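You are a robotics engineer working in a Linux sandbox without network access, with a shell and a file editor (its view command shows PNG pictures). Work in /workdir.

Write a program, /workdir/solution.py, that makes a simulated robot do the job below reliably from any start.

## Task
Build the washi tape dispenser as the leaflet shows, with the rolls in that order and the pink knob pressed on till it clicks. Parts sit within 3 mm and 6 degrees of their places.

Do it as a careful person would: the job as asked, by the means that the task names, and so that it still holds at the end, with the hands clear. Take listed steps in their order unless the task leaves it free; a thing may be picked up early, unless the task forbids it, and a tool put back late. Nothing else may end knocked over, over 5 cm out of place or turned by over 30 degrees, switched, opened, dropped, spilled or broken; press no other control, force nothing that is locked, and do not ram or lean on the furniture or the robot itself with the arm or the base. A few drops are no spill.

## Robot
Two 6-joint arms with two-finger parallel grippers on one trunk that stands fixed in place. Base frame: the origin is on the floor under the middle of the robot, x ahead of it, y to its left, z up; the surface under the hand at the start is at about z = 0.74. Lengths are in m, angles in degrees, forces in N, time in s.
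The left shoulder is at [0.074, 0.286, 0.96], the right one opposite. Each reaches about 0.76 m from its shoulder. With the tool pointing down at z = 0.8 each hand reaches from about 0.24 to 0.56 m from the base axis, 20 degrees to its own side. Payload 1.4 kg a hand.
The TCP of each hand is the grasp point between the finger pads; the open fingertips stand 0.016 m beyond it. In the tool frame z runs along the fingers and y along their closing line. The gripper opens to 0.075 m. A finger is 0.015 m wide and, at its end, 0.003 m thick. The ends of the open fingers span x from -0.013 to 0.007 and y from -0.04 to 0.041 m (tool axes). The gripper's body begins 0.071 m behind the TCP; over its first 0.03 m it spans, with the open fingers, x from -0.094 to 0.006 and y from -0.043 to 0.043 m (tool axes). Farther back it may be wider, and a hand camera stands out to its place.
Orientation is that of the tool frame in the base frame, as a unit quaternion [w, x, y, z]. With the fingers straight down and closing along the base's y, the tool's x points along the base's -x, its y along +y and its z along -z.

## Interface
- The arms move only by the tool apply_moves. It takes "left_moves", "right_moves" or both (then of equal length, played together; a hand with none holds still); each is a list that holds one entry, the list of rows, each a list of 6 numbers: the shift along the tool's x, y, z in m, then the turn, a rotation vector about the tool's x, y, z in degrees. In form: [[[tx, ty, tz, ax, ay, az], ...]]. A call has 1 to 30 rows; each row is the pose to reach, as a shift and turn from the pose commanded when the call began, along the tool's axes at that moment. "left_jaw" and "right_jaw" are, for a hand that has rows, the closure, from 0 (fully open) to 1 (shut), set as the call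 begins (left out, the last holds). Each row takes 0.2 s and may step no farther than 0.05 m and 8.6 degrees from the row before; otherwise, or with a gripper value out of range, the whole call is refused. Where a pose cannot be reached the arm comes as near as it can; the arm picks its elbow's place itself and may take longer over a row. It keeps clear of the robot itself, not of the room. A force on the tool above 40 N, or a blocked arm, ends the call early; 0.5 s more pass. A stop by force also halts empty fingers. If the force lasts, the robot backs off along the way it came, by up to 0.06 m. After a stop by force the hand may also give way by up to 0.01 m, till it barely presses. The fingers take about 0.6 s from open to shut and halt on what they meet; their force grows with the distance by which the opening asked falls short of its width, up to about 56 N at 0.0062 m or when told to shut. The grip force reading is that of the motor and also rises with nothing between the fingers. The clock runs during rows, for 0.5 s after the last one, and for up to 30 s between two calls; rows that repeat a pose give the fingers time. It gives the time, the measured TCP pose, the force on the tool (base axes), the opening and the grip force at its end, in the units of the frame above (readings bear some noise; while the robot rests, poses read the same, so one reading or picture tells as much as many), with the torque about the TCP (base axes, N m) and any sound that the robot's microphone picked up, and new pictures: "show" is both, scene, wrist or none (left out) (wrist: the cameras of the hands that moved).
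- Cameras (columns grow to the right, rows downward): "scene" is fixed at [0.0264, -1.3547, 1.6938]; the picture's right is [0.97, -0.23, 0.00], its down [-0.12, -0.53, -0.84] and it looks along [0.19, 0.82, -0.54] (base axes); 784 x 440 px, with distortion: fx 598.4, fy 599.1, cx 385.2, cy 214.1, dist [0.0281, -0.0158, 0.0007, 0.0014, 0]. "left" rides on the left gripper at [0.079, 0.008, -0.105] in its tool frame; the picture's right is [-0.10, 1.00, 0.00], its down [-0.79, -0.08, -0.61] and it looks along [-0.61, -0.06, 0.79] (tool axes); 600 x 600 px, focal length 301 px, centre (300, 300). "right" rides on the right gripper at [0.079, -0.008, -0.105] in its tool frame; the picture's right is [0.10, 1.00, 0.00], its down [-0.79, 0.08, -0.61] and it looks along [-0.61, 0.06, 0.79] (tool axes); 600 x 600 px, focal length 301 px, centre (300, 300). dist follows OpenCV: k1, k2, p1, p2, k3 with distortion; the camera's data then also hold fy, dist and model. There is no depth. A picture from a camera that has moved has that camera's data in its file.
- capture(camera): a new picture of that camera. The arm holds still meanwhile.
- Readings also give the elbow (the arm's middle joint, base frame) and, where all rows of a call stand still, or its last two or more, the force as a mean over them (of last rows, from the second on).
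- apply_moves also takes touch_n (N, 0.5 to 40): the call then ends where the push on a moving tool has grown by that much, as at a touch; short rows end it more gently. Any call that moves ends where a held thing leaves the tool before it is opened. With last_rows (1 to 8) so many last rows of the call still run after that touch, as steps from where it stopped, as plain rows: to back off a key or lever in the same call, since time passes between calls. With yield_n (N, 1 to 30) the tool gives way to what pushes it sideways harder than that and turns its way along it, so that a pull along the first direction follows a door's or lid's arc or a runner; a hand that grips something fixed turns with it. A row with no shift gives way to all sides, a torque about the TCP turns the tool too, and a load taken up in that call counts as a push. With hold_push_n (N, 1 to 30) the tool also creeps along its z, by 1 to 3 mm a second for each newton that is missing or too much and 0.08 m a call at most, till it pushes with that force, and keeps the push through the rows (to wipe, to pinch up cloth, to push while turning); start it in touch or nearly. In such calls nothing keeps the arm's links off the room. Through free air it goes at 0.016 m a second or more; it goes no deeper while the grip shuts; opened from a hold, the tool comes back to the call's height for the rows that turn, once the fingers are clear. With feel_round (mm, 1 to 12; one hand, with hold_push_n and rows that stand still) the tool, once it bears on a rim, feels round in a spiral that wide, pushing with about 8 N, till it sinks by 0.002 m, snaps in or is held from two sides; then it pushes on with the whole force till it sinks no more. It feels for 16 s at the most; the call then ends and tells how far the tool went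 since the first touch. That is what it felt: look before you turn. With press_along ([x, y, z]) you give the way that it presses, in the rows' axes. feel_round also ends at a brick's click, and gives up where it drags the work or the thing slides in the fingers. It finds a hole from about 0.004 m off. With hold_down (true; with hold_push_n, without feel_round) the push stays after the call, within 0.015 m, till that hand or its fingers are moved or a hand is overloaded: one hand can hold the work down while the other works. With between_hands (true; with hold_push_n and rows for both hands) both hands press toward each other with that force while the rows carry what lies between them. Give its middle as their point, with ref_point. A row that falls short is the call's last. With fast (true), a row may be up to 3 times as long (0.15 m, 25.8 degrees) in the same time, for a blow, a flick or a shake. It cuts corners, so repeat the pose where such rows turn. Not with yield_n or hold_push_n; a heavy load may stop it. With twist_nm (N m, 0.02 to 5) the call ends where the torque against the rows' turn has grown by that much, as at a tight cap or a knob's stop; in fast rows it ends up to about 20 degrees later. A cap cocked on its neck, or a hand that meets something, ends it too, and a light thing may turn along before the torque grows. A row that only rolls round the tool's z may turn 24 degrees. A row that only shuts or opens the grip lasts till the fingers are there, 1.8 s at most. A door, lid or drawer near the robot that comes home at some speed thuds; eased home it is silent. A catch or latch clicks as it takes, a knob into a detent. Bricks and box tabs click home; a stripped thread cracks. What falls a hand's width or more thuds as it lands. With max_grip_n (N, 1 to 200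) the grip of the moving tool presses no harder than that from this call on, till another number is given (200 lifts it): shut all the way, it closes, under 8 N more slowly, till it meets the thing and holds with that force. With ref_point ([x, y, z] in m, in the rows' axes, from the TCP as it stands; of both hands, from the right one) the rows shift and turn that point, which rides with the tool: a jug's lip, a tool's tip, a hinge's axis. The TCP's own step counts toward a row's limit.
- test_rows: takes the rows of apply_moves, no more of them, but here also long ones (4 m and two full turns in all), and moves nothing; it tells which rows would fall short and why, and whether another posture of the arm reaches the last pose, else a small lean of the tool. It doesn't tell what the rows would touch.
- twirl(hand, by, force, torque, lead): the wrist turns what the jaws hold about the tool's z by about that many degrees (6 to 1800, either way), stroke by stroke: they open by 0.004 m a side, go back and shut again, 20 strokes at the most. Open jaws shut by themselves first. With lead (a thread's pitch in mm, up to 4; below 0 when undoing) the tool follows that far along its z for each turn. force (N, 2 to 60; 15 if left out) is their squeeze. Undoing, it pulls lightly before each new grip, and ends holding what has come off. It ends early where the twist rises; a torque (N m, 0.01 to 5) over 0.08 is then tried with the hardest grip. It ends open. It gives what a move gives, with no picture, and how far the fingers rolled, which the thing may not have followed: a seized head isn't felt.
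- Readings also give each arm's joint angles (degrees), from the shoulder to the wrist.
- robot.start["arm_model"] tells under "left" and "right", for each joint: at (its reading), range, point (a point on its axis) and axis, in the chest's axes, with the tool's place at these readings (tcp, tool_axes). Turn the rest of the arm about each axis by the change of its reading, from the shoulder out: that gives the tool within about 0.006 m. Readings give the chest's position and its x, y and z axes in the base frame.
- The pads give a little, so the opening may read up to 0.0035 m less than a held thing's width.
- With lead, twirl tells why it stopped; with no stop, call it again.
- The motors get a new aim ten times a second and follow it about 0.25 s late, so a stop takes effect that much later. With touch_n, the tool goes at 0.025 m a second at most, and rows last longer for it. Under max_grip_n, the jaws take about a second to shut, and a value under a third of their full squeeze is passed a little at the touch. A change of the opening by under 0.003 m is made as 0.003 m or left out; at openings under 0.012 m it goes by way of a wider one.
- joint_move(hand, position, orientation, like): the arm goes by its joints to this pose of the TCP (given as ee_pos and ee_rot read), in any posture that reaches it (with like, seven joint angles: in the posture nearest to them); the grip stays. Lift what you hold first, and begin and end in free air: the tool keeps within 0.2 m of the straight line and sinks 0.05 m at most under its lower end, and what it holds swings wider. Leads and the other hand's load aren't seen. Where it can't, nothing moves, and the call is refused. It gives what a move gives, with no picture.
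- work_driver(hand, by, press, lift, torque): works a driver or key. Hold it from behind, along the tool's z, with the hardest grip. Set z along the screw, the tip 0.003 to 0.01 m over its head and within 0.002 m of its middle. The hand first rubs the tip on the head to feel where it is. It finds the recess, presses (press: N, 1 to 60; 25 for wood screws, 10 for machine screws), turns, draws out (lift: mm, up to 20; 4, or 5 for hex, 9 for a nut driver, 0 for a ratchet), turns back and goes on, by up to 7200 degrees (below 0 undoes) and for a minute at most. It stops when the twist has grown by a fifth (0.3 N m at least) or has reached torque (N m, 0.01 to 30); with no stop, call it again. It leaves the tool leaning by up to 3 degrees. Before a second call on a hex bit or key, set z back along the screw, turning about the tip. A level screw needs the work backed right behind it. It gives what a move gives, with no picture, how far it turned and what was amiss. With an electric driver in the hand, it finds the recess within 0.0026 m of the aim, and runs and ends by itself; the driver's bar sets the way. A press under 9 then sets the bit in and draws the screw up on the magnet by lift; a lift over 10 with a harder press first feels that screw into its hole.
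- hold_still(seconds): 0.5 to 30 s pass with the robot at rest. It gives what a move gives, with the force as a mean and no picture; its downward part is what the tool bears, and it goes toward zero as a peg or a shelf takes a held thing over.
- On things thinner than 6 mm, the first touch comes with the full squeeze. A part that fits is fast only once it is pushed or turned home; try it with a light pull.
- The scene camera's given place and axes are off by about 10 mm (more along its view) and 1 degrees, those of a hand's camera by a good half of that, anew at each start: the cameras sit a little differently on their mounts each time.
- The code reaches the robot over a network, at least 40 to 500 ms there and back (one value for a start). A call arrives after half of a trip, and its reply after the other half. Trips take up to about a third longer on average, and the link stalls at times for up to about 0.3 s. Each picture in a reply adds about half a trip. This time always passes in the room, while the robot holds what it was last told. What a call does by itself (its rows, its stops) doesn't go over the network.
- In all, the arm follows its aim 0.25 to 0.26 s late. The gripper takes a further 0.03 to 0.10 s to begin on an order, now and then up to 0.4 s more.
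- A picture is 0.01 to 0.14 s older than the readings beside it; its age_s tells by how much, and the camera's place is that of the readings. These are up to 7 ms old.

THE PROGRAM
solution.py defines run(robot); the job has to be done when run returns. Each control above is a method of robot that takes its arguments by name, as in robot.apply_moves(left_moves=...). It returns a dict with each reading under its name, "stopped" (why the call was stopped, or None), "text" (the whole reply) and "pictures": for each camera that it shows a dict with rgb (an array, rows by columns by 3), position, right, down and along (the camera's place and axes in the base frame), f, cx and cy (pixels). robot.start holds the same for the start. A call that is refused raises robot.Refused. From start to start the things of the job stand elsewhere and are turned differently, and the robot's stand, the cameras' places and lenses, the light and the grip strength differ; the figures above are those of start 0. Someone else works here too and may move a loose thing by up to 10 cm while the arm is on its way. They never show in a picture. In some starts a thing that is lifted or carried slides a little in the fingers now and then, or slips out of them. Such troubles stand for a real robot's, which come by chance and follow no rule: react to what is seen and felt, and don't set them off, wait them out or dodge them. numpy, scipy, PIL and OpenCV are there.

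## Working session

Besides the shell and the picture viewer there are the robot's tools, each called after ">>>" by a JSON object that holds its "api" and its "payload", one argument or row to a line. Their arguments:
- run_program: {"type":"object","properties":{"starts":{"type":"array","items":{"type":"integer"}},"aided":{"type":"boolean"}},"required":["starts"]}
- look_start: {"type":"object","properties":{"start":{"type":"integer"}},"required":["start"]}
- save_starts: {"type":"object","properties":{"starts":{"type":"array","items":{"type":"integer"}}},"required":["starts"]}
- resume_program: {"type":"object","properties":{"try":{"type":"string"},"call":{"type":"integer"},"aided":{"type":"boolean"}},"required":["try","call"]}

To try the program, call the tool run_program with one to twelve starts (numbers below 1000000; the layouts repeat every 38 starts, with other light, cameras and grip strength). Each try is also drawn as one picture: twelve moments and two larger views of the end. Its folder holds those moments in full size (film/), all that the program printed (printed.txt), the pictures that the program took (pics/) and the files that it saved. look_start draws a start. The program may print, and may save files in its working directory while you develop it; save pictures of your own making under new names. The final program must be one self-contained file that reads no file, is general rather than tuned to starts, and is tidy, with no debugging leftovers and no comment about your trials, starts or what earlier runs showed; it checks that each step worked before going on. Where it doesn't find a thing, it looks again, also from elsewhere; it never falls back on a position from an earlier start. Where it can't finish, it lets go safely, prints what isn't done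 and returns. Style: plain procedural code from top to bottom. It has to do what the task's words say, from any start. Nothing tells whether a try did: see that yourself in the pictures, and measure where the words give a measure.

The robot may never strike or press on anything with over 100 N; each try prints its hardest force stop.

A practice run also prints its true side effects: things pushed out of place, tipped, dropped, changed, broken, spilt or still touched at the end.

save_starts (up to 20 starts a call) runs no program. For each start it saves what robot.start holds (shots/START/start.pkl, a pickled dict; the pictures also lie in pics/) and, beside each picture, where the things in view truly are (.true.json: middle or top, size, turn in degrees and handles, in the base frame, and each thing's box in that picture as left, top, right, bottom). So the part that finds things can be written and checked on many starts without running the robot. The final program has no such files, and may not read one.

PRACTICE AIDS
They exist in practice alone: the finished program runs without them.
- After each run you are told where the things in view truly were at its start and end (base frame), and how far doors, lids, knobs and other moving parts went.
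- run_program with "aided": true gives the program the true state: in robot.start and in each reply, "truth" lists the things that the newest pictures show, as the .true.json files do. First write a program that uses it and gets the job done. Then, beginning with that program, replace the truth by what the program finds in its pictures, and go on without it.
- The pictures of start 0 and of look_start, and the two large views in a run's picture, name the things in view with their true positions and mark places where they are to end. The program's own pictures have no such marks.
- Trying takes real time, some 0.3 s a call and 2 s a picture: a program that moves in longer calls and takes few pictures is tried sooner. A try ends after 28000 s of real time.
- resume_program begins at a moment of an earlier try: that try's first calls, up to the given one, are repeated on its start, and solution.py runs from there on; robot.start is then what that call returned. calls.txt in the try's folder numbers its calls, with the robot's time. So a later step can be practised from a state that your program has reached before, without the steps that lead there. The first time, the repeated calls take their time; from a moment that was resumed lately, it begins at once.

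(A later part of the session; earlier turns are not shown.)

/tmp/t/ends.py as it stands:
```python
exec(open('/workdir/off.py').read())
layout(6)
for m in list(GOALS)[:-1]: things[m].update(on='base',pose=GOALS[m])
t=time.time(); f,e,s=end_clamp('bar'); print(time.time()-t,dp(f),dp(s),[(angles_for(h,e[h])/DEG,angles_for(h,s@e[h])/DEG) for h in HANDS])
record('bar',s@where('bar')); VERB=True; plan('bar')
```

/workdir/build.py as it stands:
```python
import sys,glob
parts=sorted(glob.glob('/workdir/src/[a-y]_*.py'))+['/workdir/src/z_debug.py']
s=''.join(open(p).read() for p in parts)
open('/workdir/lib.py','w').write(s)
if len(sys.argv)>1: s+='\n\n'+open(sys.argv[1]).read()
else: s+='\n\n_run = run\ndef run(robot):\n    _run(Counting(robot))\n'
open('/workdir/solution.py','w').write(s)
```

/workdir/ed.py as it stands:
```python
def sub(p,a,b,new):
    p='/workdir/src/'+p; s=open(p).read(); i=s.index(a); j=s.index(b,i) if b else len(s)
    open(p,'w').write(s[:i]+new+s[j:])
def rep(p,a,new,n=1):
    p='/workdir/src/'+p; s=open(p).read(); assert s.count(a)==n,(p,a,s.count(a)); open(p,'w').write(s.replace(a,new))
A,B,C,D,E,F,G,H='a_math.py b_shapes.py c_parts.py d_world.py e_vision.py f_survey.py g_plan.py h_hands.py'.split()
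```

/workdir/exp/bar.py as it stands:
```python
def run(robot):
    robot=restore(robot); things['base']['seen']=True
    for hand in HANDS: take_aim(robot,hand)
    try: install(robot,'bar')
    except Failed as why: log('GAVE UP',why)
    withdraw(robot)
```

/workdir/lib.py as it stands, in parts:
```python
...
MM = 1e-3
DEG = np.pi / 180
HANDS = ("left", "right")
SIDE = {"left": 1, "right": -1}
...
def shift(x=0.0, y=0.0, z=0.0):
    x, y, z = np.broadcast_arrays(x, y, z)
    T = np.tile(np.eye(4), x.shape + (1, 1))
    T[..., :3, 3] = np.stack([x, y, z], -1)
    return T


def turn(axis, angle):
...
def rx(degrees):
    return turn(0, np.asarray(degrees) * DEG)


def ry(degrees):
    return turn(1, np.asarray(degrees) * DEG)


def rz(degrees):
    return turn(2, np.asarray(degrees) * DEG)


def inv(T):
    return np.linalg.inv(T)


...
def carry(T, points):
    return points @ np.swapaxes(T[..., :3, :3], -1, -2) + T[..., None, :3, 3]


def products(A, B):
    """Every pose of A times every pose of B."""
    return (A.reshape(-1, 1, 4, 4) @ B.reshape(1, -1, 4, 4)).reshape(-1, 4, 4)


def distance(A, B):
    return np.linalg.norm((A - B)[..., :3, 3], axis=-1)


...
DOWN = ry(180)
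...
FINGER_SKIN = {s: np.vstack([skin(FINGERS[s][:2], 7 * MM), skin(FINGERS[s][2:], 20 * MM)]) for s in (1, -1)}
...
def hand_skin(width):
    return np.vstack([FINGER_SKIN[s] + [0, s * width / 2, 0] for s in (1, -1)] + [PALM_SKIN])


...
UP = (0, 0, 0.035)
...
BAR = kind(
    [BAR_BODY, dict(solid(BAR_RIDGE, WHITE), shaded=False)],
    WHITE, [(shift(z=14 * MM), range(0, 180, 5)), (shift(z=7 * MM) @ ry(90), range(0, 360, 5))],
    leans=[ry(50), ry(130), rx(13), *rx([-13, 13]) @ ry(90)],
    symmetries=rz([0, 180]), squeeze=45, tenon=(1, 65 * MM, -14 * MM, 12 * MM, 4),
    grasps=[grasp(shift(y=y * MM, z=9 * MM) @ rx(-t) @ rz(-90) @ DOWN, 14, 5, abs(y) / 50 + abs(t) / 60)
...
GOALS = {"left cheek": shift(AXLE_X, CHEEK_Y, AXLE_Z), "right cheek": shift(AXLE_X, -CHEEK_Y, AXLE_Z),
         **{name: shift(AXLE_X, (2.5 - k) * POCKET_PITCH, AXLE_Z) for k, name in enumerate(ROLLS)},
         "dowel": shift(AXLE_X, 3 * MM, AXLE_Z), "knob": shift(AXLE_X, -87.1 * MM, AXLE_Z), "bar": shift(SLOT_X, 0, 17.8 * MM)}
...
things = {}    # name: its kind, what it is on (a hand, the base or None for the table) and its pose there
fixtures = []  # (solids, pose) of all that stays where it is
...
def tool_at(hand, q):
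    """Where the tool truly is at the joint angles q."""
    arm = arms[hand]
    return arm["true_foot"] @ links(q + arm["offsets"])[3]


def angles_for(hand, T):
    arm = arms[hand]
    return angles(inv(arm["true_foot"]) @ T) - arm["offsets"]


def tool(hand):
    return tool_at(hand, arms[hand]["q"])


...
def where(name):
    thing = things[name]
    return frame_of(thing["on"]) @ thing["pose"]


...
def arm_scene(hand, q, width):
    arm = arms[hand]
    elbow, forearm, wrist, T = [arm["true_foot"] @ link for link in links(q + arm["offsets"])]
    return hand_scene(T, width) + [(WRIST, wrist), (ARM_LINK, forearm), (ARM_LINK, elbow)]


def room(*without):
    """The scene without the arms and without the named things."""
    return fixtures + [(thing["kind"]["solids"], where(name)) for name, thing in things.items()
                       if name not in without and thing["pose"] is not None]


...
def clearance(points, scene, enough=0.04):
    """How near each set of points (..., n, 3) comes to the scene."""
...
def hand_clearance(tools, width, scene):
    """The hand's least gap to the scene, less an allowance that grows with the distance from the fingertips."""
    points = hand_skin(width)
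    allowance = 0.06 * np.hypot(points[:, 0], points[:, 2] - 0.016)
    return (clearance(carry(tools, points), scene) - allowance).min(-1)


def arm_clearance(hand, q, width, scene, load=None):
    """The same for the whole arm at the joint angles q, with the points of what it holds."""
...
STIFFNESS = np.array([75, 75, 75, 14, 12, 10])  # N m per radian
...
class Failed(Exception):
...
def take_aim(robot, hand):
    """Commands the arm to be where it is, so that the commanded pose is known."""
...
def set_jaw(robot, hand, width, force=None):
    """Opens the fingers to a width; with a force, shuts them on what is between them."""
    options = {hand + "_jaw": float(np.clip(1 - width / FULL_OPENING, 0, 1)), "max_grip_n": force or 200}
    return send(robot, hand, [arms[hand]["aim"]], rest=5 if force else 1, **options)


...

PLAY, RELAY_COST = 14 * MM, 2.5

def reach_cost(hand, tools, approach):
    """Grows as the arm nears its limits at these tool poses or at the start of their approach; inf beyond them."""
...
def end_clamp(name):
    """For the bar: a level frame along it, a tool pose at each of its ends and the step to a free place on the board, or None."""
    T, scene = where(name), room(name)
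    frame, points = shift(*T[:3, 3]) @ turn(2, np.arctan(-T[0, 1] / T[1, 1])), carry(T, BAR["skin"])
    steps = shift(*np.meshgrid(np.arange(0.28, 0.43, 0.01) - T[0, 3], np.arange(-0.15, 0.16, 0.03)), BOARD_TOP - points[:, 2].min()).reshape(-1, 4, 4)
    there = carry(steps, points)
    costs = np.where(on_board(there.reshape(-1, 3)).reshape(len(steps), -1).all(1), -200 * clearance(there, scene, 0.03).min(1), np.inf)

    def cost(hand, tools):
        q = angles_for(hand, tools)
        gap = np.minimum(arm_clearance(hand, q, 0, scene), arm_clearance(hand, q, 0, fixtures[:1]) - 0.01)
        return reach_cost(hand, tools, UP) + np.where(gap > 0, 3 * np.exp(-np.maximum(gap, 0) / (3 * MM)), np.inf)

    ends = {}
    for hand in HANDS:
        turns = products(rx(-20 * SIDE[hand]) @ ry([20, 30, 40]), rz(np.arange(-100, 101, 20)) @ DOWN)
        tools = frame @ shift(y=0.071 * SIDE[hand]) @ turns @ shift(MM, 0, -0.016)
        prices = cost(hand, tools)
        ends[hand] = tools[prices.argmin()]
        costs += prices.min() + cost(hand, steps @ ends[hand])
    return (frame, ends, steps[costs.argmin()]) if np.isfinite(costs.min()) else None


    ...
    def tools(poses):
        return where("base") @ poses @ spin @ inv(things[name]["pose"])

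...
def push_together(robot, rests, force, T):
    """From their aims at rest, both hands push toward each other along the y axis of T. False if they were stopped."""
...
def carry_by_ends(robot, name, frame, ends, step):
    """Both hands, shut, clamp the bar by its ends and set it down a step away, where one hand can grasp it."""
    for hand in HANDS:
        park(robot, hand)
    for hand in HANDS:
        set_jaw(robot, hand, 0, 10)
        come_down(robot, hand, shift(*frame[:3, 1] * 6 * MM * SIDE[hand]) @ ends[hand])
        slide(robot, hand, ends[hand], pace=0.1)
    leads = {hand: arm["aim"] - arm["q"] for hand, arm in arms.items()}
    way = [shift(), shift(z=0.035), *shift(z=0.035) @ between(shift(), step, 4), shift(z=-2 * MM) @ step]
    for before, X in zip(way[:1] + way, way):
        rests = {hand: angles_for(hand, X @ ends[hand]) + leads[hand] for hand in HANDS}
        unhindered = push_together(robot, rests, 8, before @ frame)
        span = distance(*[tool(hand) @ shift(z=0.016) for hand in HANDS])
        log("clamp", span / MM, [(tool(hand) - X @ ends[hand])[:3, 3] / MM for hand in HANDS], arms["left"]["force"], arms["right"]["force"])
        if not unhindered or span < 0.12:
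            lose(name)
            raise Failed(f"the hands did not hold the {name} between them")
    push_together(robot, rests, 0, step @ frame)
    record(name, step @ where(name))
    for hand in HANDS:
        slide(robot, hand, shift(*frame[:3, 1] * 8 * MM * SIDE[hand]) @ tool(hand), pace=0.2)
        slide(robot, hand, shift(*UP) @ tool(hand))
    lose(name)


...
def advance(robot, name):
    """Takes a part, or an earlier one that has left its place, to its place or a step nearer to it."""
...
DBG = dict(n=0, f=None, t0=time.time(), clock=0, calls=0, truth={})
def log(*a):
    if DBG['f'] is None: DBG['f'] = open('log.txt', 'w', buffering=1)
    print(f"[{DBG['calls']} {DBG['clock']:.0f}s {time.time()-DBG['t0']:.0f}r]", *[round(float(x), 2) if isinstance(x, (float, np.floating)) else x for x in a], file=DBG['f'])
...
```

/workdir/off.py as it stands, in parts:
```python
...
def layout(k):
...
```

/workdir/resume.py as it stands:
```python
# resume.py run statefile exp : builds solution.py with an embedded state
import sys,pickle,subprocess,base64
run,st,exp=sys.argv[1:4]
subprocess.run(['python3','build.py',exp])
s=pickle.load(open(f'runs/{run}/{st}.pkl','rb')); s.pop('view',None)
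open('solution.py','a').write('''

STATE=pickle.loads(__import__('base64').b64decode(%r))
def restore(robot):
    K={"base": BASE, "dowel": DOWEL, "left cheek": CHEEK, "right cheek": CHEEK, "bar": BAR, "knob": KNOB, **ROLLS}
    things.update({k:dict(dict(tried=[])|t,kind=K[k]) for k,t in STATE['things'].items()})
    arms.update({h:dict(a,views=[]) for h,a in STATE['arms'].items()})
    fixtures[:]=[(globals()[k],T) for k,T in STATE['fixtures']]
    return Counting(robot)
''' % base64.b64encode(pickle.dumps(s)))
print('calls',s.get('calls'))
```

>>> {"api": "resume_program", "payload": {
  "try": "031_start6",
  "call": 344
}}

```text
start 6: the program ran to its end; ended at 1040 s after 221 calls; force stops 0; side effects: none; picture: runs/041_start6/film.png
truly, at the start (base frame, m): dispenser cheek middle [0.29, 0.15, 0.773], turned -90.0 degrees; dispenser cheek middle [0.29, -0.19, 0.773], turned -90.0 degrees; patterned roll middle [0.463, -0.35, 0.753], turned -159.0 degrees; patterned roll middle [0.496, 0.136, 0.753], turned -124.0 degrees; patterned roll middle [0.354, -0.262, 0.753], turned -111.0 degrees; patterned roll middle [0.502, 0.322, 0.753], turned -45.0 degrees; patterned roll middle [0.523, -0.154, 0.753], turned -111.0 degrees; patterned roll middle [0.241, 0.214, 0.753], turned -170.0 degrees; dowel middle [0.263, -0.019, 0.767], turned 0.0 degrees; tear bar middle [0.192, 0.006, 0.747], turned -91.0 degrees; end knob middle [0.235, -0.181, 0.755], turned -90.0 degrees; taping board middle [0.38, -0.02, 0.751], turned -90.0 degrees; dispenser base middle [0.426, -0.02, 0.76], turned -90.0 degrees
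truly, at the end (base frame, m): dispenser cheek middle [0.441, 0.052, 0.777], turned -90.0 degrees; dispenser cheek middle [0.441, -0.093, 0.777], turned -90.0 degrees; patterned roll middle [0.44, 0.032, 0.784], turned -1.0 degrees; patterned roll middle [0.439, 0.011, 0.784], turned -1.0 degrees; patterned roll middle [0.441, -0.01, 0.784], turned -2.0 degrees; patterned roll middle [0.439, -0.031, 0.784], turned 0.0 degrees; patterned roll middle [0.44, -0.052, 0.784], turned 179.0 degrees; patterned roll middle [0.441, -0.073, 0.784], turned 0.0 degrees; dowel middle [0.441, -0.017, 0.783], turned 0.0 degrees; tear bar middle [0.186, -0.008, 0.747], turned -94.0 degrees; end knob middle [0.44, -0.109, 0.783], turned 0.0 degrees
```

```bash
cd /workdir && grep -v "VIEW\|base \|measure\|agreed" runs/041_start6/log.txt | cut -c1-200 | head -24; head -24 runs/041_start6/moves.txt | cut -d' ' -f1,2,15-17,21-25
```

```text
[2 0s 4r] plan bar left 0 inf 5.09 [295. 255. 760.   0.   0.   0.]
[12 703s 18r] TEXT right ['right hand out of reach, approached as far as the arm can: row 3 (row 3: the arm would meet the other arm; short by 0.004 m and 0.0 degrees)']
[13 703s 18r] FAILED out of reach
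[17 706s 22r] plan bar left 0 inf 5.09 [295. 255. 760.   0.   0.   0.]
[27 730s 34r] TEXT right ['right hand out of reach, approached as far as the arm can: row 1 (row 1: the arm would meet the other arm; short by 0.015 m and 0.0 degrees)']
[28 730s 34r] FAILED out of reach
[30 731s 35r] TEXT left ['left hand out of reach, approached as far as the arm can: row 1 (row 1: the arm would meet the other arm; short by 0.02 m and 1.0 degrees)']
[31 731s 35r] FAILED out of reach
[33 732s 35r] TEXT left ['left hand out of reach, approached as far as the arm can: row 1 (row 1: the arm would meet the other arm; short by 0.02 m and 1.0 degrees)']
[34 732s 36r] FAILED out of reach
[38 734s 39r] plan bar left 0 inf 5.09 [295. 255. 760.   0.   0.   0.]
[49 759s 52r] TEXT right ['right hand out of reach, approached as far as the arm can: row 2 (row 2: the arm would meet the other arm; short by 0.004 m and 0.0 degrees)']
[50 759s 52r] FAILED out of reach
[54 762s 56r] plan bar left 0 inf 5.09 [295. 255. 760.   0.   0.   0.]
[63 784s 69r] TEXT right ['right hand out of reach, approached as far as the arm can: row 1 (row 1: the arm would meet the other arm; short by 0.014 m and 0.0 degrees)']
[64 784s 69r] FAILED out of reach
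[66 785s 70r] TEXT left ['left hand out of reach, approached as far as the arm can: row 1 (row 1: the arm would meet the other arm; short by 0.018 m and 1.0 degrees)']
[67 785s 70r] FAILED out of reach
[71 788s 73r] plan bar left 0 inf 5.09 [295. 255. 760.   0.   0.   0.]
[85 814s 88r] clamp 151.22 [array([-1.71,  0.19, -0.09]), array([-4.78, -6.8 ,  5.56])] [-1.4  0.9  0.2] [ 0.4 -0.3 -0.8]
[85 814s 88r] FAILED the hands did not hold the bar between them
[97 835s 103r] plan bar left 0 inf 5.09 [295. 255. 760.   0.   0.   0.]
[110 863s 117r] clamp 153.24 [array([-2.04,  0.63,  0.4 ]), array([-6.53, -8.01,  2.86])] [-1.1  0.  -0.5] [-0.7 -0.4  0.1]
[110 863s 117r] FAILED the hands did not hold the bar between them
3 left 0.3 -0.2 -1.3 276.23 467.06 971.95 35.4 0.1
4 right -0.4 -1.1 -0.4 268.83 -469.21 974.12 41.5 0.0
5 left -0.6 -0.7 -1.3 276.11 467.5 975.14 0.0 1.1
6 left -0.2 0.1 0.9 189.94 87.67 790.43 0.0 0.8
7 left -0.6 -0.5 1.2 189.9 87.93 759.02 0.0 0.3
8 left -0.5 0.3 0.6 190.08 81.42 760.48 0.0 0.8
9 right -1.1 0.5 0.4 267.93 -469.47 976.58 0.0 0.0
10 right -1.6 -1.6 1.1 188.83 -78.09 788.03 0.0 0.0
11 right -0.4 0.0 0.7 188.62 -80.22 760.83 0.0 0.1
12 right -0.6 -1.0 3.1 188.03 -78.97 760.95 0.0 0.1
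15 left 0.1 -1.7 -0.4 191.2 80.52 796.09 0.0 0.6
17 right 0.8 -0.1 0.5 188.55 -78.3 796.35 0.0 0.1
18 left -0.7 0.4 -0.6 276.2 464.19 971.43 0.0 0.4
19 left 1.1 -0.3 -0.3 276.3 464.29 971.43 0.0 1.0
20 right 0.2 -1.2 0.0 271.1 -471.12 975.03 0.0 0.1
21 left 0.5 0.2 0.0 276.45 464.36 971.63 0.0 0.9
22 left -0.3 0.3 1.1 189.94 84.81 788.48 0.0 1.4
23 left 0.5 -0.9 0.3 191.17 85.69 757.69 0.0 0.9
24 left 0.4 0.5 -0.3 192.67 78.71 759.54 0.0 1.0
25 right 0.4 0.7 -0.9 271.2 -471.5 975.22 0.0 0.1
26 right 0.5 -0.2 0.2 189.86 -79.77 790.34 0.0 0.0
27 right 0.7 -0.5 0.8 189.67 -79.78 790.25 0.0 0.0
30 left 0.6 0.1 0.2 192.76 78.51 759.74 0.0 1.3
33 left 0.5 0.4 -0.1 192.76 78.41 759.73 0.0 0.9
```

```bash
cd /workdir && python3 - <<'E'
exec(open('/workdir/ed.py').read())
rep(G,'''        turns = products(rx(-20 * SIDE[hand]) @ ry([20, 30, 40]), rz(np.arange(-100, 101, 20)) @ DOWN)
''','''        turns = products(products(rx(-SIDE[hand] * np.array([25, 35, 45])), ry([20, 30, 40])), rz(np.arange(-100, 101, 10)) @ DOWN)
''')
rep(G,'''        prices = cost(hand, tools)
''','''        apart = (SIDE[hand] * carry(inv(frame) @ tools, hand_skin(0))[..., 1]).min(1) > 0.062
        prices = np.where(apart, cost(hand, tools) + 2 * abs(tools[:, 2, 0]), np.inf)
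''')
E
python3 build.py; python3 /tmp/t/ends.py; cat >> /tmp/t/ends.py <<'E'
for h in HANDS: print(e[h][:3,:3], arm_clearance(h,angles_for(h,e[h][None]),0,fixtures[:1]))
E
python3 /tmp/t/ends.py | tail -6; python3 resume.py 031_start6 state344 exp/bar.py
```

```text
calls NoneTraceback (most recent call last):
  File "/tmp/t/ends.py", line 4, in <module>
    t=time.time(); f,e,s=end_clamp('bar'); print(time.time()-t,dp(f),dp(s),[(angles_for(h,e[h])/DEG,angles_for(h,s@e[h])/DEG) for h in HANDS])
                   ^^^^^
TypeError: cannot unpack non-iterable NoneType object
Traceback (most recent call last):
  File "/tmp/t/ends.py", line 4, in <module>
    t=time.time(); f,e,s=end_clamp('bar'); print(time.time()-t,dp(f),dp(s),[(angles_for(h,e[h])/DEG,angles_for(h,s@e[h])/DEG) for h in HANDS])
                   ^^^^^
TypeError: cannot unpack non-iterable NoneType object
```

>>> {"api": "resume_program", "payload": {
  "try": "031_start6",
  "call": 344
}}

```text
start 6: the program ran to its end; ended at 787 s after 54 calls; force stops 0; side effects: none; picture: runs/042_start6/film.png
truly, at the start (base frame, m): dispenser cheek middle [0.29, 0.15, 0.773], turned -90.0 degrees; dispenser cheek middle [0.29, -0.19, 0.773], turned -90.0 degrees; patterned roll middle [0.463, -0.35, 0.753], turned -159.0 degrees; patterned roll middle [0.496, 0.136, 0.753], turned -124.0 degrees; patterned roll middle [0.354, -0.262, 0.753], turned -111.0 degrees; patterned roll middle [0.502, 0.322, 0.753], turned -45.0 degrees; patterned roll middle [0.523, -0.154, 0.753], turned -111.0 degrees; patterned roll middle [0.241, 0.214, 0.753], turned -170.0 degrees; dowel middle [0.263, -0.019, 0.767], turned 0.0 degrees; tear bar middle [0.192, 0.006, 0.747], turned -91.0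 degrees; end knob middle [0.235, -0.181, 0.755], turned -90.0 degrees; taping board middle [0.38, -0.02, 0.751], turned -90.0 degrees; dispenser base middle [0.426, -0.02, 0.76], turned -90.0 degrees
truly, at the end (base frame, m): dispenser cheek middle [0.441, 0.052, 0.777], turned -90.0 degrees; dispenser cheek middle [0.441, -0.093, 0.777], turned -90.0 degrees; patterned roll middle [0.44, 0.032, 0.784], turned -1.0 degrees; patterned roll middle [0.439, 0.011, 0.784], turned -1.0 degrees; patterned roll middle [0.441, -0.01, 0.784], turned -2.0 degrees; patterned roll middle [0.439, -0.031, 0.784], turned 0.0 degrees; patterned roll middle [0.44, -0.052, 0.784], turned 179.0 degrees; patterned roll middle [0.441, -0.073, 0.784], turned 0.0 degrees; dowel middle [0.441, -0.017, 0.783], turned 0.0 degrees; tear bar middle [0.192, 0.006, 0.747], turned -91.0 degrees; end knob middle [0.44, -0.109, 0.783], turned 0.0 degrees
```

```bash
cd /workdir && cat > /tmp/t/ends2.py <<'E'
exec(open('/workdir/off.py').read())
layout(6)
for m in list(GOALS)[:-1]: things[m].update(on='base',pose=GOALS[m])
T=where('bar'); frame=shift(*T[:3,3])@turn(2,np.arctan(-T[0,1]/T[1,1]))
TIP=np.array([(x,y,16) for x in (-6.8,4.7) for y in(-2.7,2.7)])*MM
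for hand in HANDS[:1]:
    P=list(product((10,20,25,30,35,40,45,50),(0,10,15,20,25,30,40,50),range(-180,180,10)))
    R=np.array([rx(-SIDE[hand]*o)@ry(l)@rz(s)@DOWN for o,l,s in P])
    tools=frame@shift(y=SIDE[hand]*0.071)@R@shift(1*MM,0,-0.016)
    q=angles_for(hand,tools); c=reach_cost(hand,tools,UP)
    g=arm_clearance(hand,q,0,fixtures[:1]); g2=arm_clearance(hand,q,0,room('bar')[1:]); g3=(SIDE[hand] * carry(inv(frame) @ tools, hand_skin(0))[..., 1]).min(1)
    for lim in (0.04,0.05,0.06):
      tot=c+3*np.exp(-g/0.008)+3*np.exp(-g2/0.003)+100*(g3<lim)
      for k in np.argsort(tot)[:5]: print(hand,P[k],'%.2f'%c[k],(np.array([g[k],g2[k],g3[k]])/MM).round(1),(q[k]/DEG).round(),(np.ptp(carry(tools[k],TIP)[:,2])/MM).round(1))
      print()
E
python3 /tmp/t/ends2.py; grep -c "meet the other" runs/041_start6/log.txt; grep "clamp\|TEXT" runs/041_start6/log.txt | cut -c1-190 | sed -n 7,14p
```

```text
left (45, 25, -70) 0.19 [22.5  5.7 42.4] [-32.  31. 136.  16. -50. -51.] 9.3
left (45, 25, -60) 0.18 [19.1  3.6 42.8] [-31.  32. 135.  17. -50. -42.] 8.6
left (45, 20, -70) 0.19 [10.9  5.8 45.9] [-33.  27. 142.   6. -48. -44.] 9.2
left (45, 20, -60) 0.17 [ 7.6  6.1 47. ] [-32.  28. 141.   7. -48. -36.] 8.7
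left (45, 20, -80) 0.21 [ 4.6  3.7 46.5] [-33.  25. 144.   5. -48. -53.] 9.5

left (50, 20, -60) 0.20 [ 7.6  1.5 55.1] [-29.  30. 142.   4. -53. -39.] 9.5
left (50, 25, -50) 0.20 [ 8.6 -0.3 52. ] [-28.  36. 134.  16. -54. -37.] 8.5
left (20, 20, 30) 0.11 [-0.   1.  52.6] [-33.  33. 132.  23. -27.  57.] 5.9
left (50, 15, -60) 0.24 [-3.8  5.6 59.4] [-30.  27. 148.  -7. -51. -32.] 9.5
left (50, 20, -50) 0.19 [-3.3  3.3 56. ] [-29.  32. 141.   5. -53. -30.] 8.7

left (25, 15, 30) 0.12 [-10.1   3.6  61. ] [-32.  29. 139.  13. -29.  57.] 6.1
left (50, 10, -70) 0.41 [-12.1   3.4  61.1] [-32.  22. 156. -19. -47. -34.] 9.8
left (25, 15, 20) 0.11 [-12.9   3.4  60.3] [-33.  29. 138.  13. -29.  48.] 5.9
left (30, 15, 30) 0.14 [-10.   -2.   66.8] [-29.  30. 141.   9. -33.  54.] 6.8
left (25, 20, 10) 0.09 [-11.6  -1.9  60. ] [-33.  34. 131.  21. -31.  36.] 6.3

23
[66 785s 70r] TEXT left ['left hand out of reach, approached as far as the arm can: row 1 (row 1: the arm would meet the other arm; short by 0.018 m and 1.0 degrees)']
[83 814s 88r] TEXT left ['stopped in row 2 (left hand): the arm was blocked (hand on something outside); the commanded pose is now the measured one']
[84 814s 88r] TEXT right ['stopped in row 2 (left hand): the arm was blocked (hand on something outside); the commanded pose is now the measured one']
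[85 814s 88r] clamp 151.22 [array([-1.71,  0.19, -0.09]), array([-4.78, -6.8 ,  5.56])] [-1.4  0.9  0.2] [ 0.4 -0.3 -0.8]
[108 863s 117r] TEXT left ['stopped in row 2 (left hand): the arm was blocked (hand on something outside); the commanded pose is now the measured one']
[109 863s 117r] TEXT right ['stopped in row 2 (left hand): the arm was blocked (hand on something outside); the commanded pose is now the measured one']
[110 863s 117r] clamp 153.24 [array([-2.04,  0.63,  0.4 ]), array([-6.53, -8.01,  2.86])] [-1.1  0.  -0.5] [-0.7 -0.4  0.1]
[129 910s 144r] TEXT right ['right hand out of reach, approached as far as the arm can: row 15 (row 15: the arm would meet the other arm; short by 0.005 m and 1.0 degrees)']
```

```bash
cd /workdir && cat > /tmp/t/ends3.py <<'E'
exec(open('/workdir/off.py').read())
layout(6)
for m in list(GOALS)[:-1]: things[m].update(on='base',pose=GOALS[m])
T=where('bar'); frame=shift(*T[:3,3])@turn(2,np.arctan(-T[0,1]/T[1,1]))
def gap(q):
    return clearance(carry(tool_at('left',q['left']),hand_skin(0))[None],arm_scene('right',q['right'],0),0.2).min()/MM
for o,l,s,F in [(20,30,-60,0),(45,25,-70,0),(45,25,-70,6),(40,25,-70,6),(45,30,-70,6),(20,20,30,6),(20,25,30,6),(20,25,40,6),(15,25,40,6),(20,30,50,6),(10,30,60,6),(20,30,70,6)]:
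    q={};tl={}
    for h in HANDS:
        tl[h]=frame@shift(y=SIDE[h]*(0.073 if F==0 else 0.068))@rx(-SIDE[h]*o)@ry(l)@rz(s*SIDE[h])@DOWN@shift(1*MM,0,-0.016); q[h]=angles_for(h,tl[h])
        lev=((tool_at(h,q[h]+1e-5*np.eye(6))-tl[h])@inv(tl[h])@frame)[:,:3,3]/1e-5
        q[h]=q[h]+lev@[0,-SIDE[h],-0.1]*F/STIFFNESS
    print(o,l,s,F,'gap %.0f'%gap(q),'pen',((tool_at('left',q['left'])-tl['left'])[:3,3]/MM).round(),'plat %.0f'%(arm_clearance('left',q['left'][None],0,fixtures[:1])[0]/MM),'room %.1f'%(hand_clearance(tl['left'][None],0,room('bar')[1:])[0]/MM),(q['left']/DEG).round())
E
python3 /tmp/t/ends3.py
```

```text
20 30 -60 0 gap -2 pen [0. 0. 0.] plat 27 room 8.7 [-40.  38. 118.  38. -33. -30.]
45 25 -70 0 gap 68 pen [ 0. -0.  0.] plat 22 room 5.7 [-32.  31. 136.  16. -50. -51.]
45 25 -70 6 gap 46 pen [ 10. -18.   8.] plat 27 room 5.7 [-33.  30. 135.  13. -53. -50.]
40 25 -70 6 gap 33 pen [ 11. -20.   7.] plat 27 room 6.2 [-35.  30. 133.  15. -49. -46.]
45 30 -70 6 gap 38 pen [ 10. -18.   6.] plat 27 room 4.0 [-33.  35. 128.  23. -55. -57.]
20 20 30 6 gap 61 pen [ 11. -20.   8.] plat 5 room 1.0 [-34.  33. 130.  20. -30.  59.]
20 25 30 6 gap 61 pen [ 10. -19.   7.] plat 10 room -3.3 [-33.  37. 125.  27. -32.  55.]
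20 25 40 6 gap 52 pen [ 10. -19.   7.] plat 14 room -7.9 [-32.  36. 127.  26. -32.  64.]
15 25 40 6 gap 30 pen [ 11. -20.   7.] plat 15 room -2.1 [-34.  36. 125.  29. -29.  68.]
20 30 50 6 gap 33 pen [ 10. -18.   6.] plat 25 room -12.1 [-31.  40. 123.  32. -34.  70.]
10 30 60 6 gap -9 pen [ 11. -21.   6.] plat 27 room -2.4 [-35.  38. 121.  38. -27.  87.]
20 30 70 6 gap 11 pen [ 10. -17.   7.] plat 27 room -12.9 [-31.  38. 127.  31. -34.  89.]
```

```bash
cd /workdir && python3 - <<'E'
exec(open('/workdir/ed.py').read())
sub(G,'''        turns = products(products(rx(-SIDE''','''        ends[hand] = tools''','''        turns = rx(-42 * SIDE[hand]) @ products(ry([15, 25, 35]), rz(-SIDE[hand] * np.array([50, 70, 90])) @ DOWN)
        tools = frame @ shift(0, 0.074 * SIDE[hand], -MM) @ turns @ shift(MM, 0, -0.016)
        prices = cost(hand, tools)
''')
rep(H,"push_together(robot, rests, 8, before","push_together(robot, rests, 6, before")
E
python3 build.py; python3 /tmp/t/ends.py; python3 resume.py 031_start6 state344 exp/bar.py
```

```text
0.24106216430664062 [192.   6. 747.   0.   0.  -1.] [108. -90.   6.   0.   0.   0.] [(array([-32.84,  30.41, 135.35,  17.56, -47.57, -49.35]), array([-35.24,  48.35,  96.08,  36.27, -47.66, -45.8 ])), (array([ 32.72,  42.19, 121.05,  32.61,  50.74,  37.63]), array([11.61, 55.17, 93.37, 67.32, 41.31, 65.1 ]))]
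plan bar right 66 0.72 7.61 [ 490. -300.  811.   90.    0.    0.]
[[-0.3   0.85 -0.43]
 [ 0.8  -0.03 -0.6 ]
 [-0.52 -0.52 -0.67]] [0.02]
[[-0.54 -0.62 -0.56]
 [-0.81  0.19  0.56]
 [-0.24  0.76 -0.61]] [0.03]
calls None
```

>>> {"api": "resume_program", "payload": {
  "try": "031_start6",
  "call": 344
}}

```text
start 6: the program ran to its end; ended at 1241 s after 244 calls; force stops 0; side effects: none; picture: runs/043_start6/film.png
truly, at the start (base frame, m): dispenser cheek middle [0.29, 0.15, 0.773], turned -90.0 degrees; dispenser cheek middle [0.29, -0.19, 0.773], turned -90.0 degrees; patterned roll middle [0.463, -0.35, 0.753], turned -159.0 degrees; patterned roll middle [0.496, 0.136, 0.753], turned -124.0 degrees; patterned roll middle [0.354, -0.262, 0.753], turned -111.0 degrees; patterned roll middle [0.502, 0.322, 0.753], turned -45.0 degrees; patterned roll middle [0.523, -0.154, 0.753], turned -111.0 degrees; patterned roll middle [0.241, 0.214, 0.753], turned -170.0 degrees; dowel middle [0.263, -0.019, 0.767], turned 0.0 degrees; tear bar middle [0.192, 0.006, 0.747], turned -91.0 degrees; end knob middle [0.235, -0.181, 0.755], turned -90.0 degrees; taping board middle [0.38, -0.02, 0.751], turned -90.0 degrees; dispenser base middle [0.426, -0.02, 0.76], turned -90.0 degrees
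truly, at the end (base frame, m): dispenser cheek middle [0.441, 0.052, 0.777], turned -90.0 degrees; dispenser cheek middle [0.441, -0.093, 0.777], turned -90.0 degrees; patterned roll middle [0.44, 0.032, 0.784], turned -1.0 degrees; patterned roll middle [0.439, 0.011, 0.784], turned -1.0 degrees; patterned roll middle [0.441, -0.01, 0.784], turned -2.0 degrees; patterned roll middle [0.439, -0.031, 0.784], turned 0.0 degrees; patterned roll middle [0.44, -0.052, 0.784], turned 179.0 degrees; patterned roll middle [0.441, -0.073, 0.784], turned 0.0 degrees; dowel middle [0.441, -0.017, 0.783], turned 0.0 degrees; tear bar middle [0.19, -0.022, 0.747], turned -82.0 degrees; end knob middle [0.44, -0.109, 0.783], turned 0.0 degrees
```

```bash
cd /workdir && grep -v "VIEW\|base \|measure\|agreed" runs/043_start6/log.txt | cut -c1-200 | head -34
```

```text
[2 0s 3r] plan bar left 0 inf 5.09 [295. 255. 760.   0.   0.   0.]
[13 706s 17r] clamp 142.38 [array([ 0.27, -2.93,  0.42]), array([1.68, 4.06, 0.3 ])] [-0.5  4.2  0.6] [-0.9 -5.4 -0.2]
[14 708s 18r] clamp 112.26 [array([  9.43, -19.7 ,   0.58]), array([ 9.65, 16.12,  0.86])] [0.6 0.  0.5] [-0.7 -0.8  0.2]
[14 708s 18r] FAILED the hands did not hold the bar between them
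[26 732s 32r] plan bar left 0 inf 5.09 [295. 255. 760.   0.   0.   0.]
[37 762s 46r] clamp 141.1 [array([-1.73, -3.89,  0.31]), array([2.27, 4.32, 0.23])] [ 1.3  3.3 -0.9] [ 0.1 -4.5  0.8]
[38 765s 48r] clamp 112.43 [array([  8.67, -17.63,   2.92]), array([11.29, 18.05,  1.51])] [ 0.2 -0.7 -1.2] [-0.4 -0.3 -0.3]
[38 765s 48r] FAILED the hands did not hold the bar between them
[50 788s 63r] plan bar left 0 inf 5.09 [295. 255. 760.   0.   0.   0.]
[60 818s 78r] clamp 140.64 [array([ 0.46, -5.23,  0.08]), array([1.75, 3.49, 1.22])] [-0.6  4.6 -0.5] [ 0.1 -4.5  0.1]
[61 821s 79r] clamp 109.13 [array([ 10.56, -20.17,   2.96]), array([13.09, 18.69,  3.44])] [-0.8  0.3 -0.9] [-0.2  0.1 -0.3]
[61 821s 79r] FAILED the hands did not hold the bar between them
[73 844s 94r] plan bar left 0 inf 5.09 [295. 255. 760.   0.   0.   0.]
[83 873s 109r] clamp 141.41 [array([-2.72, -4.03,  1.53]), array([1.33, 3.84, 0.57])] [-0.2  4.8  2. ] [-0.1 -4.7 -0.3]
[84 876s 111r] clamp 112.66 [array([  9.68, -19.74,   2.11]), array([ 8.51, 15.85,  0.74])] [-0.2  0.3  0. ] [ 0.  -0.2  0.7]
[84 876s 111r] FAILED the hands did not hold the bar between them
[96 898s 124r] plan bar left 0 inf 5.09 [295. 255. 760.   0.   0.   0.]
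[106 927s 139r] clamp 141.88 [array([-0.95, -3.91,  0.8 ]), array([2.  , 3.63, 1.2 ])] [-1.1  5.2  0.6] [ 0.4 -5.  -0.1]
[107 930s 141r] clamp 109.92 [array([  9.61, -20.49,   0.15]), array([10.51, 17.67,  3.74])] [ 0.1 -0.1  0.1] [-0.1  0.2 -0.7]
[107 930s 141r] FAILED the hands did not hold the bar between them
[120 954s 158r] plan bar left 0 inf 5.09 [295. 255. 760.   0.   0.   0.]
[130 983s 173r] clamp 141.71 [array([-0.48, -3.8 ,  0.83]), array([0.55, 3.97, 2.44])] [-0.4  5.4  0.5] [ 0.  -5.5  0.2]
[131 986s 175r] clamp 110.47 [array([ 11.89, -18.69,   0.73]), array([ 9.36, 18.89,  3.23])] [ 0.5 -1.3 -0.3] [ 1.2 -0.3 -0.1]
[131 986s 175r] FAILED the hands did not hold the bar between them
[144 1011s 192r] plan bar left 0 inf 5.09 [295. 255. 760.   0.   0.   0.]
[154 1040s 210r] clamp 142.06 [array([-1.44, -3.12,  1.3 ]), array([-0.89,  4.29,  2.56])] [-0.6  5.9  2.3] [-0.3 -4.2 -0.3]
[155 1042s 212r] clamp 110.13 [array([ 13.32, -20.2 ,  -0.86]), array([ 7.66, 17.57,  2.85])] [ 1.  -0.2 -0.9] [ 0.5  0.4 -1.4]
[155 1042s 212r] FAILED the hands did not hold the bar between them
[167 1066s 233r] plan bar left 0 inf 5.09 [295. 255. 760.   0.   0.   0.]
[177 1094s 247r] clamp 141.8 [array([ 0.71, -4.3 ,  0.14]), array([0.81, 3.36, 0.61])] [-0.2  4.5  0.7] [ 0.4 -4.   0.8]
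[178 1097s 249r] clamp 111.39 [array([ 12.68, -19.43,   1.54]), array([ 7.94, 17.  ,  0.88])] [ 0.   0.3 -0.5] [ 0.5 -0.9 -0.7]
[178 1097s 249r] FAILED the hands did not hold the bar between them
[190 1119s 264r] plan bar left 0 inf 5.09 [295. 255. 760.   0.   0.   0.]
[200 1148s 276r] clamp 142.04 [array([-2.5 , -3.08,  0.83]), array([1.02, 4.72, 1.79])] [-1.3  5.5  2.2] [ 1.  -5.   0.1]
```

```bash
cd /workdir && python3 - <<'E'
import numpy as np,glob
# mean z-force while carrying the bar (width~13, after knob) vs. empty
for d in ['040_start153','040_start164','040_start165','040_start167']:
    L=[l.split() for l in open(f'runs/{d}/moves.txt')][-22:]
    print(d,[(l[16],l[23]) for l in L if 12<float(l[23])<15])
E
python3 - <<'E'
import cv2,glob
fs=sorted(glob.glob('/workdir/runs/043_start6/film/*')); print([f.split('/')[-1] for f in fs])
E
grep VIEW runs/043_start6/log.txt | head -4
```

```text
040_start153 [('1.7', '12.9'), ('-0.6', '12.9'), ('-0.8', '12.9'), ('-0.8', '12.9'), ('-1.1', '12.9'), ('-0.8', '12.9'), ('-0.3', '12.9'), ('1.1', '12.9'), ('1.3', '12.9')]
040_start164 [('0.0', '13.0'), ('-0.6', '13.0'), ('-0.1', '13.0'), ('-0.3', '13.0'), ('-1.0', '13.0'), ('0.3', '13.0'), ('-0.4', '13.0'), ('2.1', '13.0'), ('1.1', '13.0')]
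040_start165 [('-0.7', '13.0'), ('-1.1', '13.0'), ('-0.7', '13.0'), ('-0.8', '13.0'), ('-0.4', '13.0'), ('0.1', '13.0'), ('0.1', '13.0'), ('2.9', '13.0'), ('2.1', '13.0')]
040_start167 [('-0.5', '13.0'), ('-0.5', '13.0'), ('-1.3', '13.0'), ('-0.1', '13.0'), ('-0.2', '13.0'), ('-1.1', '13.0'), ('0.5', '13.0'), ('1.4', '13.0'), ('1.4', '13.0')]
['00_671s.png', '01_708s.png', '02_748s.png', '03_788s.png', '04_835s.png', '05_879s.png', '06_979s.png', '07_1032s.png', '08_1086s.png', '09_1144s.png', '10_1206s.png', '11_1241s.png']
[22 723s 25r] VIEW 0 left
[24 728s 27r] VIEW 1 left
[26 732s 29r] VIEW 2 left
[46 780s 56r] VIEW 3 left
```

```bash
cd /workdir && cat > exp/clampsee.py <<'E'
_pt=push_together
def push_together(robot,rests,force,T):
    r=_pt(robot,rests,force,T)
    for h in HANDS:
        p=robot.capture(camera=h)['pictures'][h]; cv2.imwrite(f"c{DBG['calls']:03d}.jpg",p['rgb'][::-1,::-1,::-1])
    return r
def run(robot):
    robot=restore(robot); things['base']['seen']=True
    for hand in HANDS: take_aim(robot,hand)
    try: advance(robot,'bar')
    except Failed as why: log('GAVE UP',why)
E
python3 resume.py 031_start6 state344 exp/clampsee.py
```

```text
calls None
```

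>>> {"api": "resume_program", "payload": {
  "try": "031_start6",
  "call": 344
}}

```text
start 6: the program ran to its end; ended at 709 s after 18 calls; force stops 0; side effects: none; picture: runs/044_start6/film.png
truly, at the start (base frame, m): dispenser cheek middle [0.29, 0.15, 0.773], turned -90.0 degrees; dispenser cheek middle [0.29, -0.19, 0.773], turned -90.0 degrees; patterned roll middle [0.463, -0.35, 0.753], turned -159.0 degrees; patterned roll middle [0.496, 0.136, 0.753], turned -124.0 degrees; patterned roll middle [0.354, -0.262, 0.753], turned -111.0 degrees; patterned roll middle [0.502, 0.322, 0.753], turned -45.0 degrees; patterned roll middle [0.523, -0.154, 0.753], turned -111.0 degrees; patterned roll middle [0.241, 0.214, 0.753], turned -170.0 degrees; dowel middle [0.263, -0.019, 0.767], turned 0.0 degrees; tear bar middle [0.192, 0.006, 0.747], turned -91.0 degrees; end knob middle [0.235, -0.181, 0.755], turned -90.0 degrees; taping board middle [0.38, -0.02, 0.751], turned -90.0 degrees; dispenser base middle [0.426, -0.02, 0.76], turned -90.0 degrees
truly, at the end (base frame, m): dispenser cheek middle [0.441, 0.052, 0.777], turned -90.0 degrees; dispenser cheek middle [0.441, -0.093, 0.777], turned -90.0 degrees; patterned roll middle [0.44, 0.032, 0.784], turned -1.0 degrees; patterned roll middle [0.439, 0.011, 0.784], turned -1.0 degrees; patterned roll middle [0.441, -0.01, 0.784], turned -2.0 degrees; patterned roll middle [0.439, -0.031, 0.784], turned 0.0 degrees; patterned roll middle [0.44, -0.052, 0.784], turned 179.0 degrees; patterned roll middle [0.441, -0.073, 0.784], turned 0.0 degrees; dowel middle [0.441, -0.017, 0.783], turned 0.0 degrees; tear bar middle [0.191, 0.005, 0.747], turned -91.0 degrees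; end knob middle [0.44, -0.109, 0.783], turned 0.0 degrees; taping board middle [0.38, -0.02, 0.751], turned -90.0 degrees; dispenser base middle [0.426, -0.02, 0.76], turned -90.0 degrees
```

```bash
cd /workdir && cat > /tmp/t/cs.py <<'E'
import cv2,glob,numpy as np,sys
ims=[cv2.resize((255*(cv2.imread(f)/255.)**0.7).astype(np.uint8)[220:440,190:410],None,fx=1.8,fy=1.8,interpolation=cv2.INTER_CUBIC) for f in sorted(glob.glob(f'/workdir/runs/{sys.argv[1]}/c0*.jpg'))][:8]
while len(ims)%4: ims.append(0*ims[0])
cv2.imwrite('/workdir/v/m.jpg',np.vstack([np.hstack(ims[i:i+4]) for i in range(0,len(ims),4)]))
E
python3 /tmp/t/cs.py 044_start6
```

```text
(no output)
```

View /workdir/v/m.jpg

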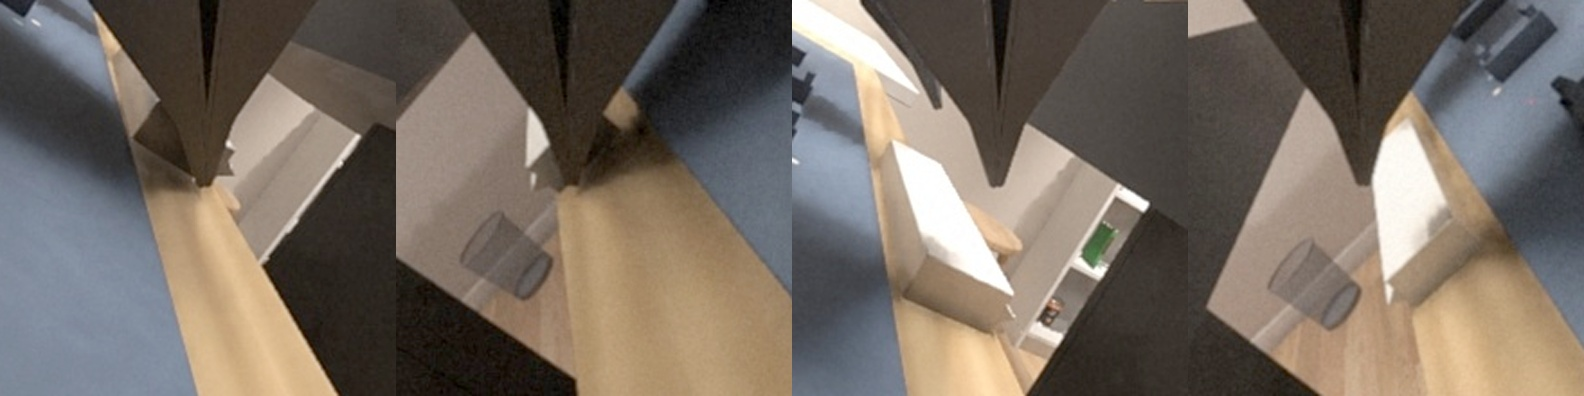

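```bash
cd /workdir && cat > /tmp/t/ends3.py <<'E'
exec(open('/workdir/off.py').read())
layout(6)
for m in list(GOALS)[:-1]: things[m].update(on='base',pose=GOALS[m])
T=where('bar'); frame=shift(*T[:3,3])@turn(2,np.arctan(-T[0,1]/T[1,1]))
out=[]
for w in (0.03,0.04,0.05):
  for o,l,s in product((25,30,35,40,45),(15,20,25,30,35),range(-50,51,10)):
    q={};tl={};q0={}
    for h in HANDS:
        tl[h]=frame@shift(0,SIDE[h]*0.065,-1.5*MM)@rx(-SIDE[h]*o)@ry(l)@rz(s*SIDE[h])@DOWN@shift(1*MM,-SIDE[h]*w/2,-0.016); q0[h]=angles_for(h,tl[h])
        lev=((tool_at(h,q0[h]+1e-5*np.eye(6))-tl[h])@inv(tl[h])@frame)[:,:3,3]/1e-5
        q[h]=q0[h]+lev@[0,-SIDE[h],-0.1]*6/STIFFNESS
    gap=clearance(carry(tool_at('left',q['left']),hand_skin(w))[None],arm_scene('right',q['right'],w),0.2).min()/MM
    plat=min(arm_clearance(h,q0[h][None],w,fixtures[:1])[0] for h in HANDS)/MM; rm=min(hand_clearance(tl[h][None],w,room('bar')[1:])[0] for h in HANDS)/MM
    bar=clearance(carry(tl['left'],FINGER_SKIN[-1]+[0,-w/2,0]),[(BAR['solids'],T)]).min()/MM
    out.append((min(gap-20,plat-8,3*(rm+1),2*bar),w,o,l,s,gap,plat,rm,bar,(q['left']/DEG).round()))
for r in sorted(out,key=lambda r:-r[0])[:14]: print(np.round(r[:-1],2),r[-1])
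E
python3 /tmp/t/ends3.py
```

```text
[  0.71   0.03  45.    35.   -50.    24.03   8.71   3.46  12.93] [-33.  40. 121.  32. -56. -42.]
[ -0.44   0.03  45.    35.   -40.    19.56  10.13   1.92  14.83] [-33.  42. 119.  33. -56. -33.]
[ -2.99   0.04  45.    35.   -40.    17.01   6.24   1.92  22.57] [-33.  41. 120.  33. -56. -32.]
[ -4.6    0.03  45.    30.   -50.    31.82   3.4    5.24  11.54] [-34.  35. 128.  22. -55. -35.]
[ -5.37   0.03  45.    35.   -30.    14.86   6.62  -2.79  16.02] [-32.  44. 118.  34. -56. -23.]
[ -5.54   0.04  45.    35.   -50.    21.86   2.46   4.46  20.58] [-34.  39. 122.  32. -56. -41.]
[ -6.06   0.03  40.    30.   -50.    13.94   3.51   5.72  11.36] [-36.  35. 126.  24. -51. -31.]
[-6.81  0.03 25.   15.   50.   29.45  1.91 -3.27  2.41] [-33.  30. 137.   9. -32.  79.]
[-6.81  0.04 25.   15.   50.   21.12  3.56 -3.27  6.67] [-33.  30. 136.  10. -32.  80.]
[-7.53  0.04 25.   15.   40.   17.04  0.47 -1.25  6.68] [-34.  30. 135.  11. -32.  71.]
[ -7.75   0.05  45.    35.   -40.    12.25   1.02   1.92  30.88] [-34.  40. 121.  32. -56. -31.]
[ -7.9    0.04  45.    30.   -50.    29.17   0.1    5.24  18.79] [-34.  34. 129.  22. -55. -35.]
[-7.96  0.04 25.   20.   30.   13.27  0.04 -2.83  2.7 ] [-34.  34. 128.  18. -34.  59.]
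[ -8.15   0.04  45.    35.   -30.    11.85   4.61  -2.79  21.48] [-33.  43. 118.  33. -56. -23.]
```

```bash
cd /workdir && sed -i 's/for w in (0.03,0.04,0.05)/for w in (0.018,0.022,0.026)/; s/product((25,30,35,40,45),(15,20,25,30,35),range(-50,51,10))/product((40,45,48),(25,30,35,40),range(-60,-19,10))/' /tmp/t/ends3.py && python3 /tmp/t/ends3.py | head -8; python3 - <<'E'
exec(open('/workdir/ed.py').read())
sub(G,'''        turns = rx(-42''','''        prices = cost''','''        turns = rx(-45 * SIDE[hand]) @ products(ry([25, 32, 40]), rz(-SIDE[hand] * np.array([35, 45])) @ DOWN)
        tools = frame @ shift(0, 0.072 * SIDE[hand], -MM) @ turns @ shift(MM, -SIDE[hand] * CLAMP_OPENING / 2, -0.016)
''')
rep(G,"arm_clearance(hand, q, 0, scene), arm_clearance(hand, q, 0, fixtures[:1]) - 0.01)","arm_clearance(hand, q, CLAMP_OPENING, scene), arm_clearance(hand, q, CLAMP_OPENING, fixtures[:1]) - 5 * MM)")
rep(G,"PLAY, RELAY_COST = 14 * MM, 2.5","PLAY, CLAMP_OPENING, RELAY_COST = 14 * MM, 22 * MM, 2.5")
rep(H,"set_jaw(robot, hand, 0, 10)","set_jaw(robot, hand, CLAMP_OPENING)")
rep(H,"span = distance(*[tool(hand) @ shift(z=0.016) for hand in HANDS])","span = distance(*[tool(hand) @ shift(0, SIDE[hand] * CLAMP_OPENING / 2, 0.016) for hand in HANDS])")
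E
python3 build.py; python3 /tmp/t/ends.py; python3 resume.py 031_start6 state344 exp/clampsee.py
```

```text
[  7.26   0.02  48.    35.   -50.    35.75  16.19   1.56   3.63] [-32.  42. 121.  33. -58. -46.]
[  7.2    0.02  45.    35.   -60.    27.89  15.2    4.7    4.28] [-33.  40. 122.  32. -56. -52.]
[  7.19   0.02  48.    35.   -60.    35.58  15.19   4.44   4.26] [-32.  40. 122.  32. -58. -55.]
[  6.69   0.02  45.    35.   -50.    26.69  16.21   2.25   3.75] [-33.  41. 120.  33. -56. -43.]
[  6.54   0.02  48.    40.   -60.    26.54  16.29   1.51   4.99] [-32.  45. 115.  42. -59. -62.]
[  6.23   0.02  45.    30.   -60.    36.9   14.23   3.84   3.46] [-33.  35. 128.  22. -55. -45.]
[  6.22   0.02  48.    30.   -60.    45.15  14.22   2.38   3.49] [-32.  36. 129.  21. -57. -48.]
[  5.71   0.02  45.    35.   -50.    25.8   13.71   2.51   6.81] [-33.  41. 120.  32. -56. -42.]
0.271024227142334 [192.   6. 747.   0.   0.  -1.] [88. 30.  6.  0.  0.  0.] [(array([-30.97,  39.15, 125.09,  30.66, -51.65, -35.82]), array([-19.56,  49.81, 101.12,  56.52, -47.49, -52.25])), (array([ 32.82,  38.16, 126.77,  25.14,  52.48,  29.7 ]), array([29.45, 50.04, 98.64, 45.63, 51.77, 35.06]))]
plan bar right 59 0.86 8.13 [ 340.   -330.    811.     41.77 -100.84 -100.84]
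[[-0.59  0.6  -0.54]
 [ 0.78  0.22 -0.59]
 [-0.24 -0.76 -0.6 ]] [0.01]
[[-0.61 -0.6  -0.52]
 [-0.75  0.25  0.61]
 [-0.24  0.76 -0.6 ]] [0.01]
calls None
```

>>> {"api": "resume_program", "payload": {
  "try": "031_start6",
  "call": 344
}}

```text
start 6: the program ran to its end; ended at 696 s after 11 calls; force stops 0; side effects: none; picture: runs/045_start6/film.png
truly, at the start (base frame, m): dispenser cheek middle [0.29, 0.15, 0.773], turned -90.0 degrees; dispenser cheek middle [0.29, -0.19, 0.773], turned -90.0 degrees; patterned roll middle [0.463, -0.35, 0.753], turned -159.0 degrees; patterned roll middle [0.496, 0.136, 0.753], turned -124.0 degrees; patterned roll middle [0.354, -0.262, 0.753], turned -111.0 degrees; patterned roll middle [0.502, 0.322, 0.753], turned -45.0 degrees; patterned roll middle [0.523, -0.154, 0.753], turned -111.0 degrees; patterned roll middle [0.241, 0.214, 0.753], turned -170.0 degrees; dowel middle [0.263, -0.019, 0.767], turned 0.0 degrees; tear bar middle [0.192, 0.006, 0.747], turned -91.0 degrees; end knob middle [0.235, -0.181, 0.755], turned -90.0 degrees; taping board middle [0.38, -0.02, 0.751], turned -90.0 degrees; dispenser base middle [0.426, -0.02, 0.76], turned -90.0 degrees
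truly, at the end (base frame, m): dispenser cheek middle [0.441, 0.052, 0.777], turned -90.0 degrees; dispenser cheek middle [0.441, -0.093, 0.777], turned -90.0 degrees; patterned roll middle [0.44, 0.032, 0.784], turned -1.0 degrees; patterned roll middle [0.439, 0.011, 0.784], turned -1.0 degrees; patterned roll middle [0.441, -0.01, 0.784], turned -2.0 degrees; patterned roll middle [0.439, -0.031, 0.784], turned 0.0 degrees; patterned roll middle [0.44, -0.052, 0.784], turned 179.0 degrees; patterned roll middle [0.441, -0.073, 0.784], turned 0.0 degrees; dowel middle [0.441, -0.017, 0.783], turned 0.0 degrees; tear bar middle [0.192, 0.006, 0.747], turned -91.0 degrees; end knob middle [0.44, -0.109, 0.783], turned 0.0 degrees; taping board middle [0.38, -0.02, 0.751], turned -90.0 degrees; dispenser base middle [0.426, -0.02, 0.76], turned -90.0 degrees
```

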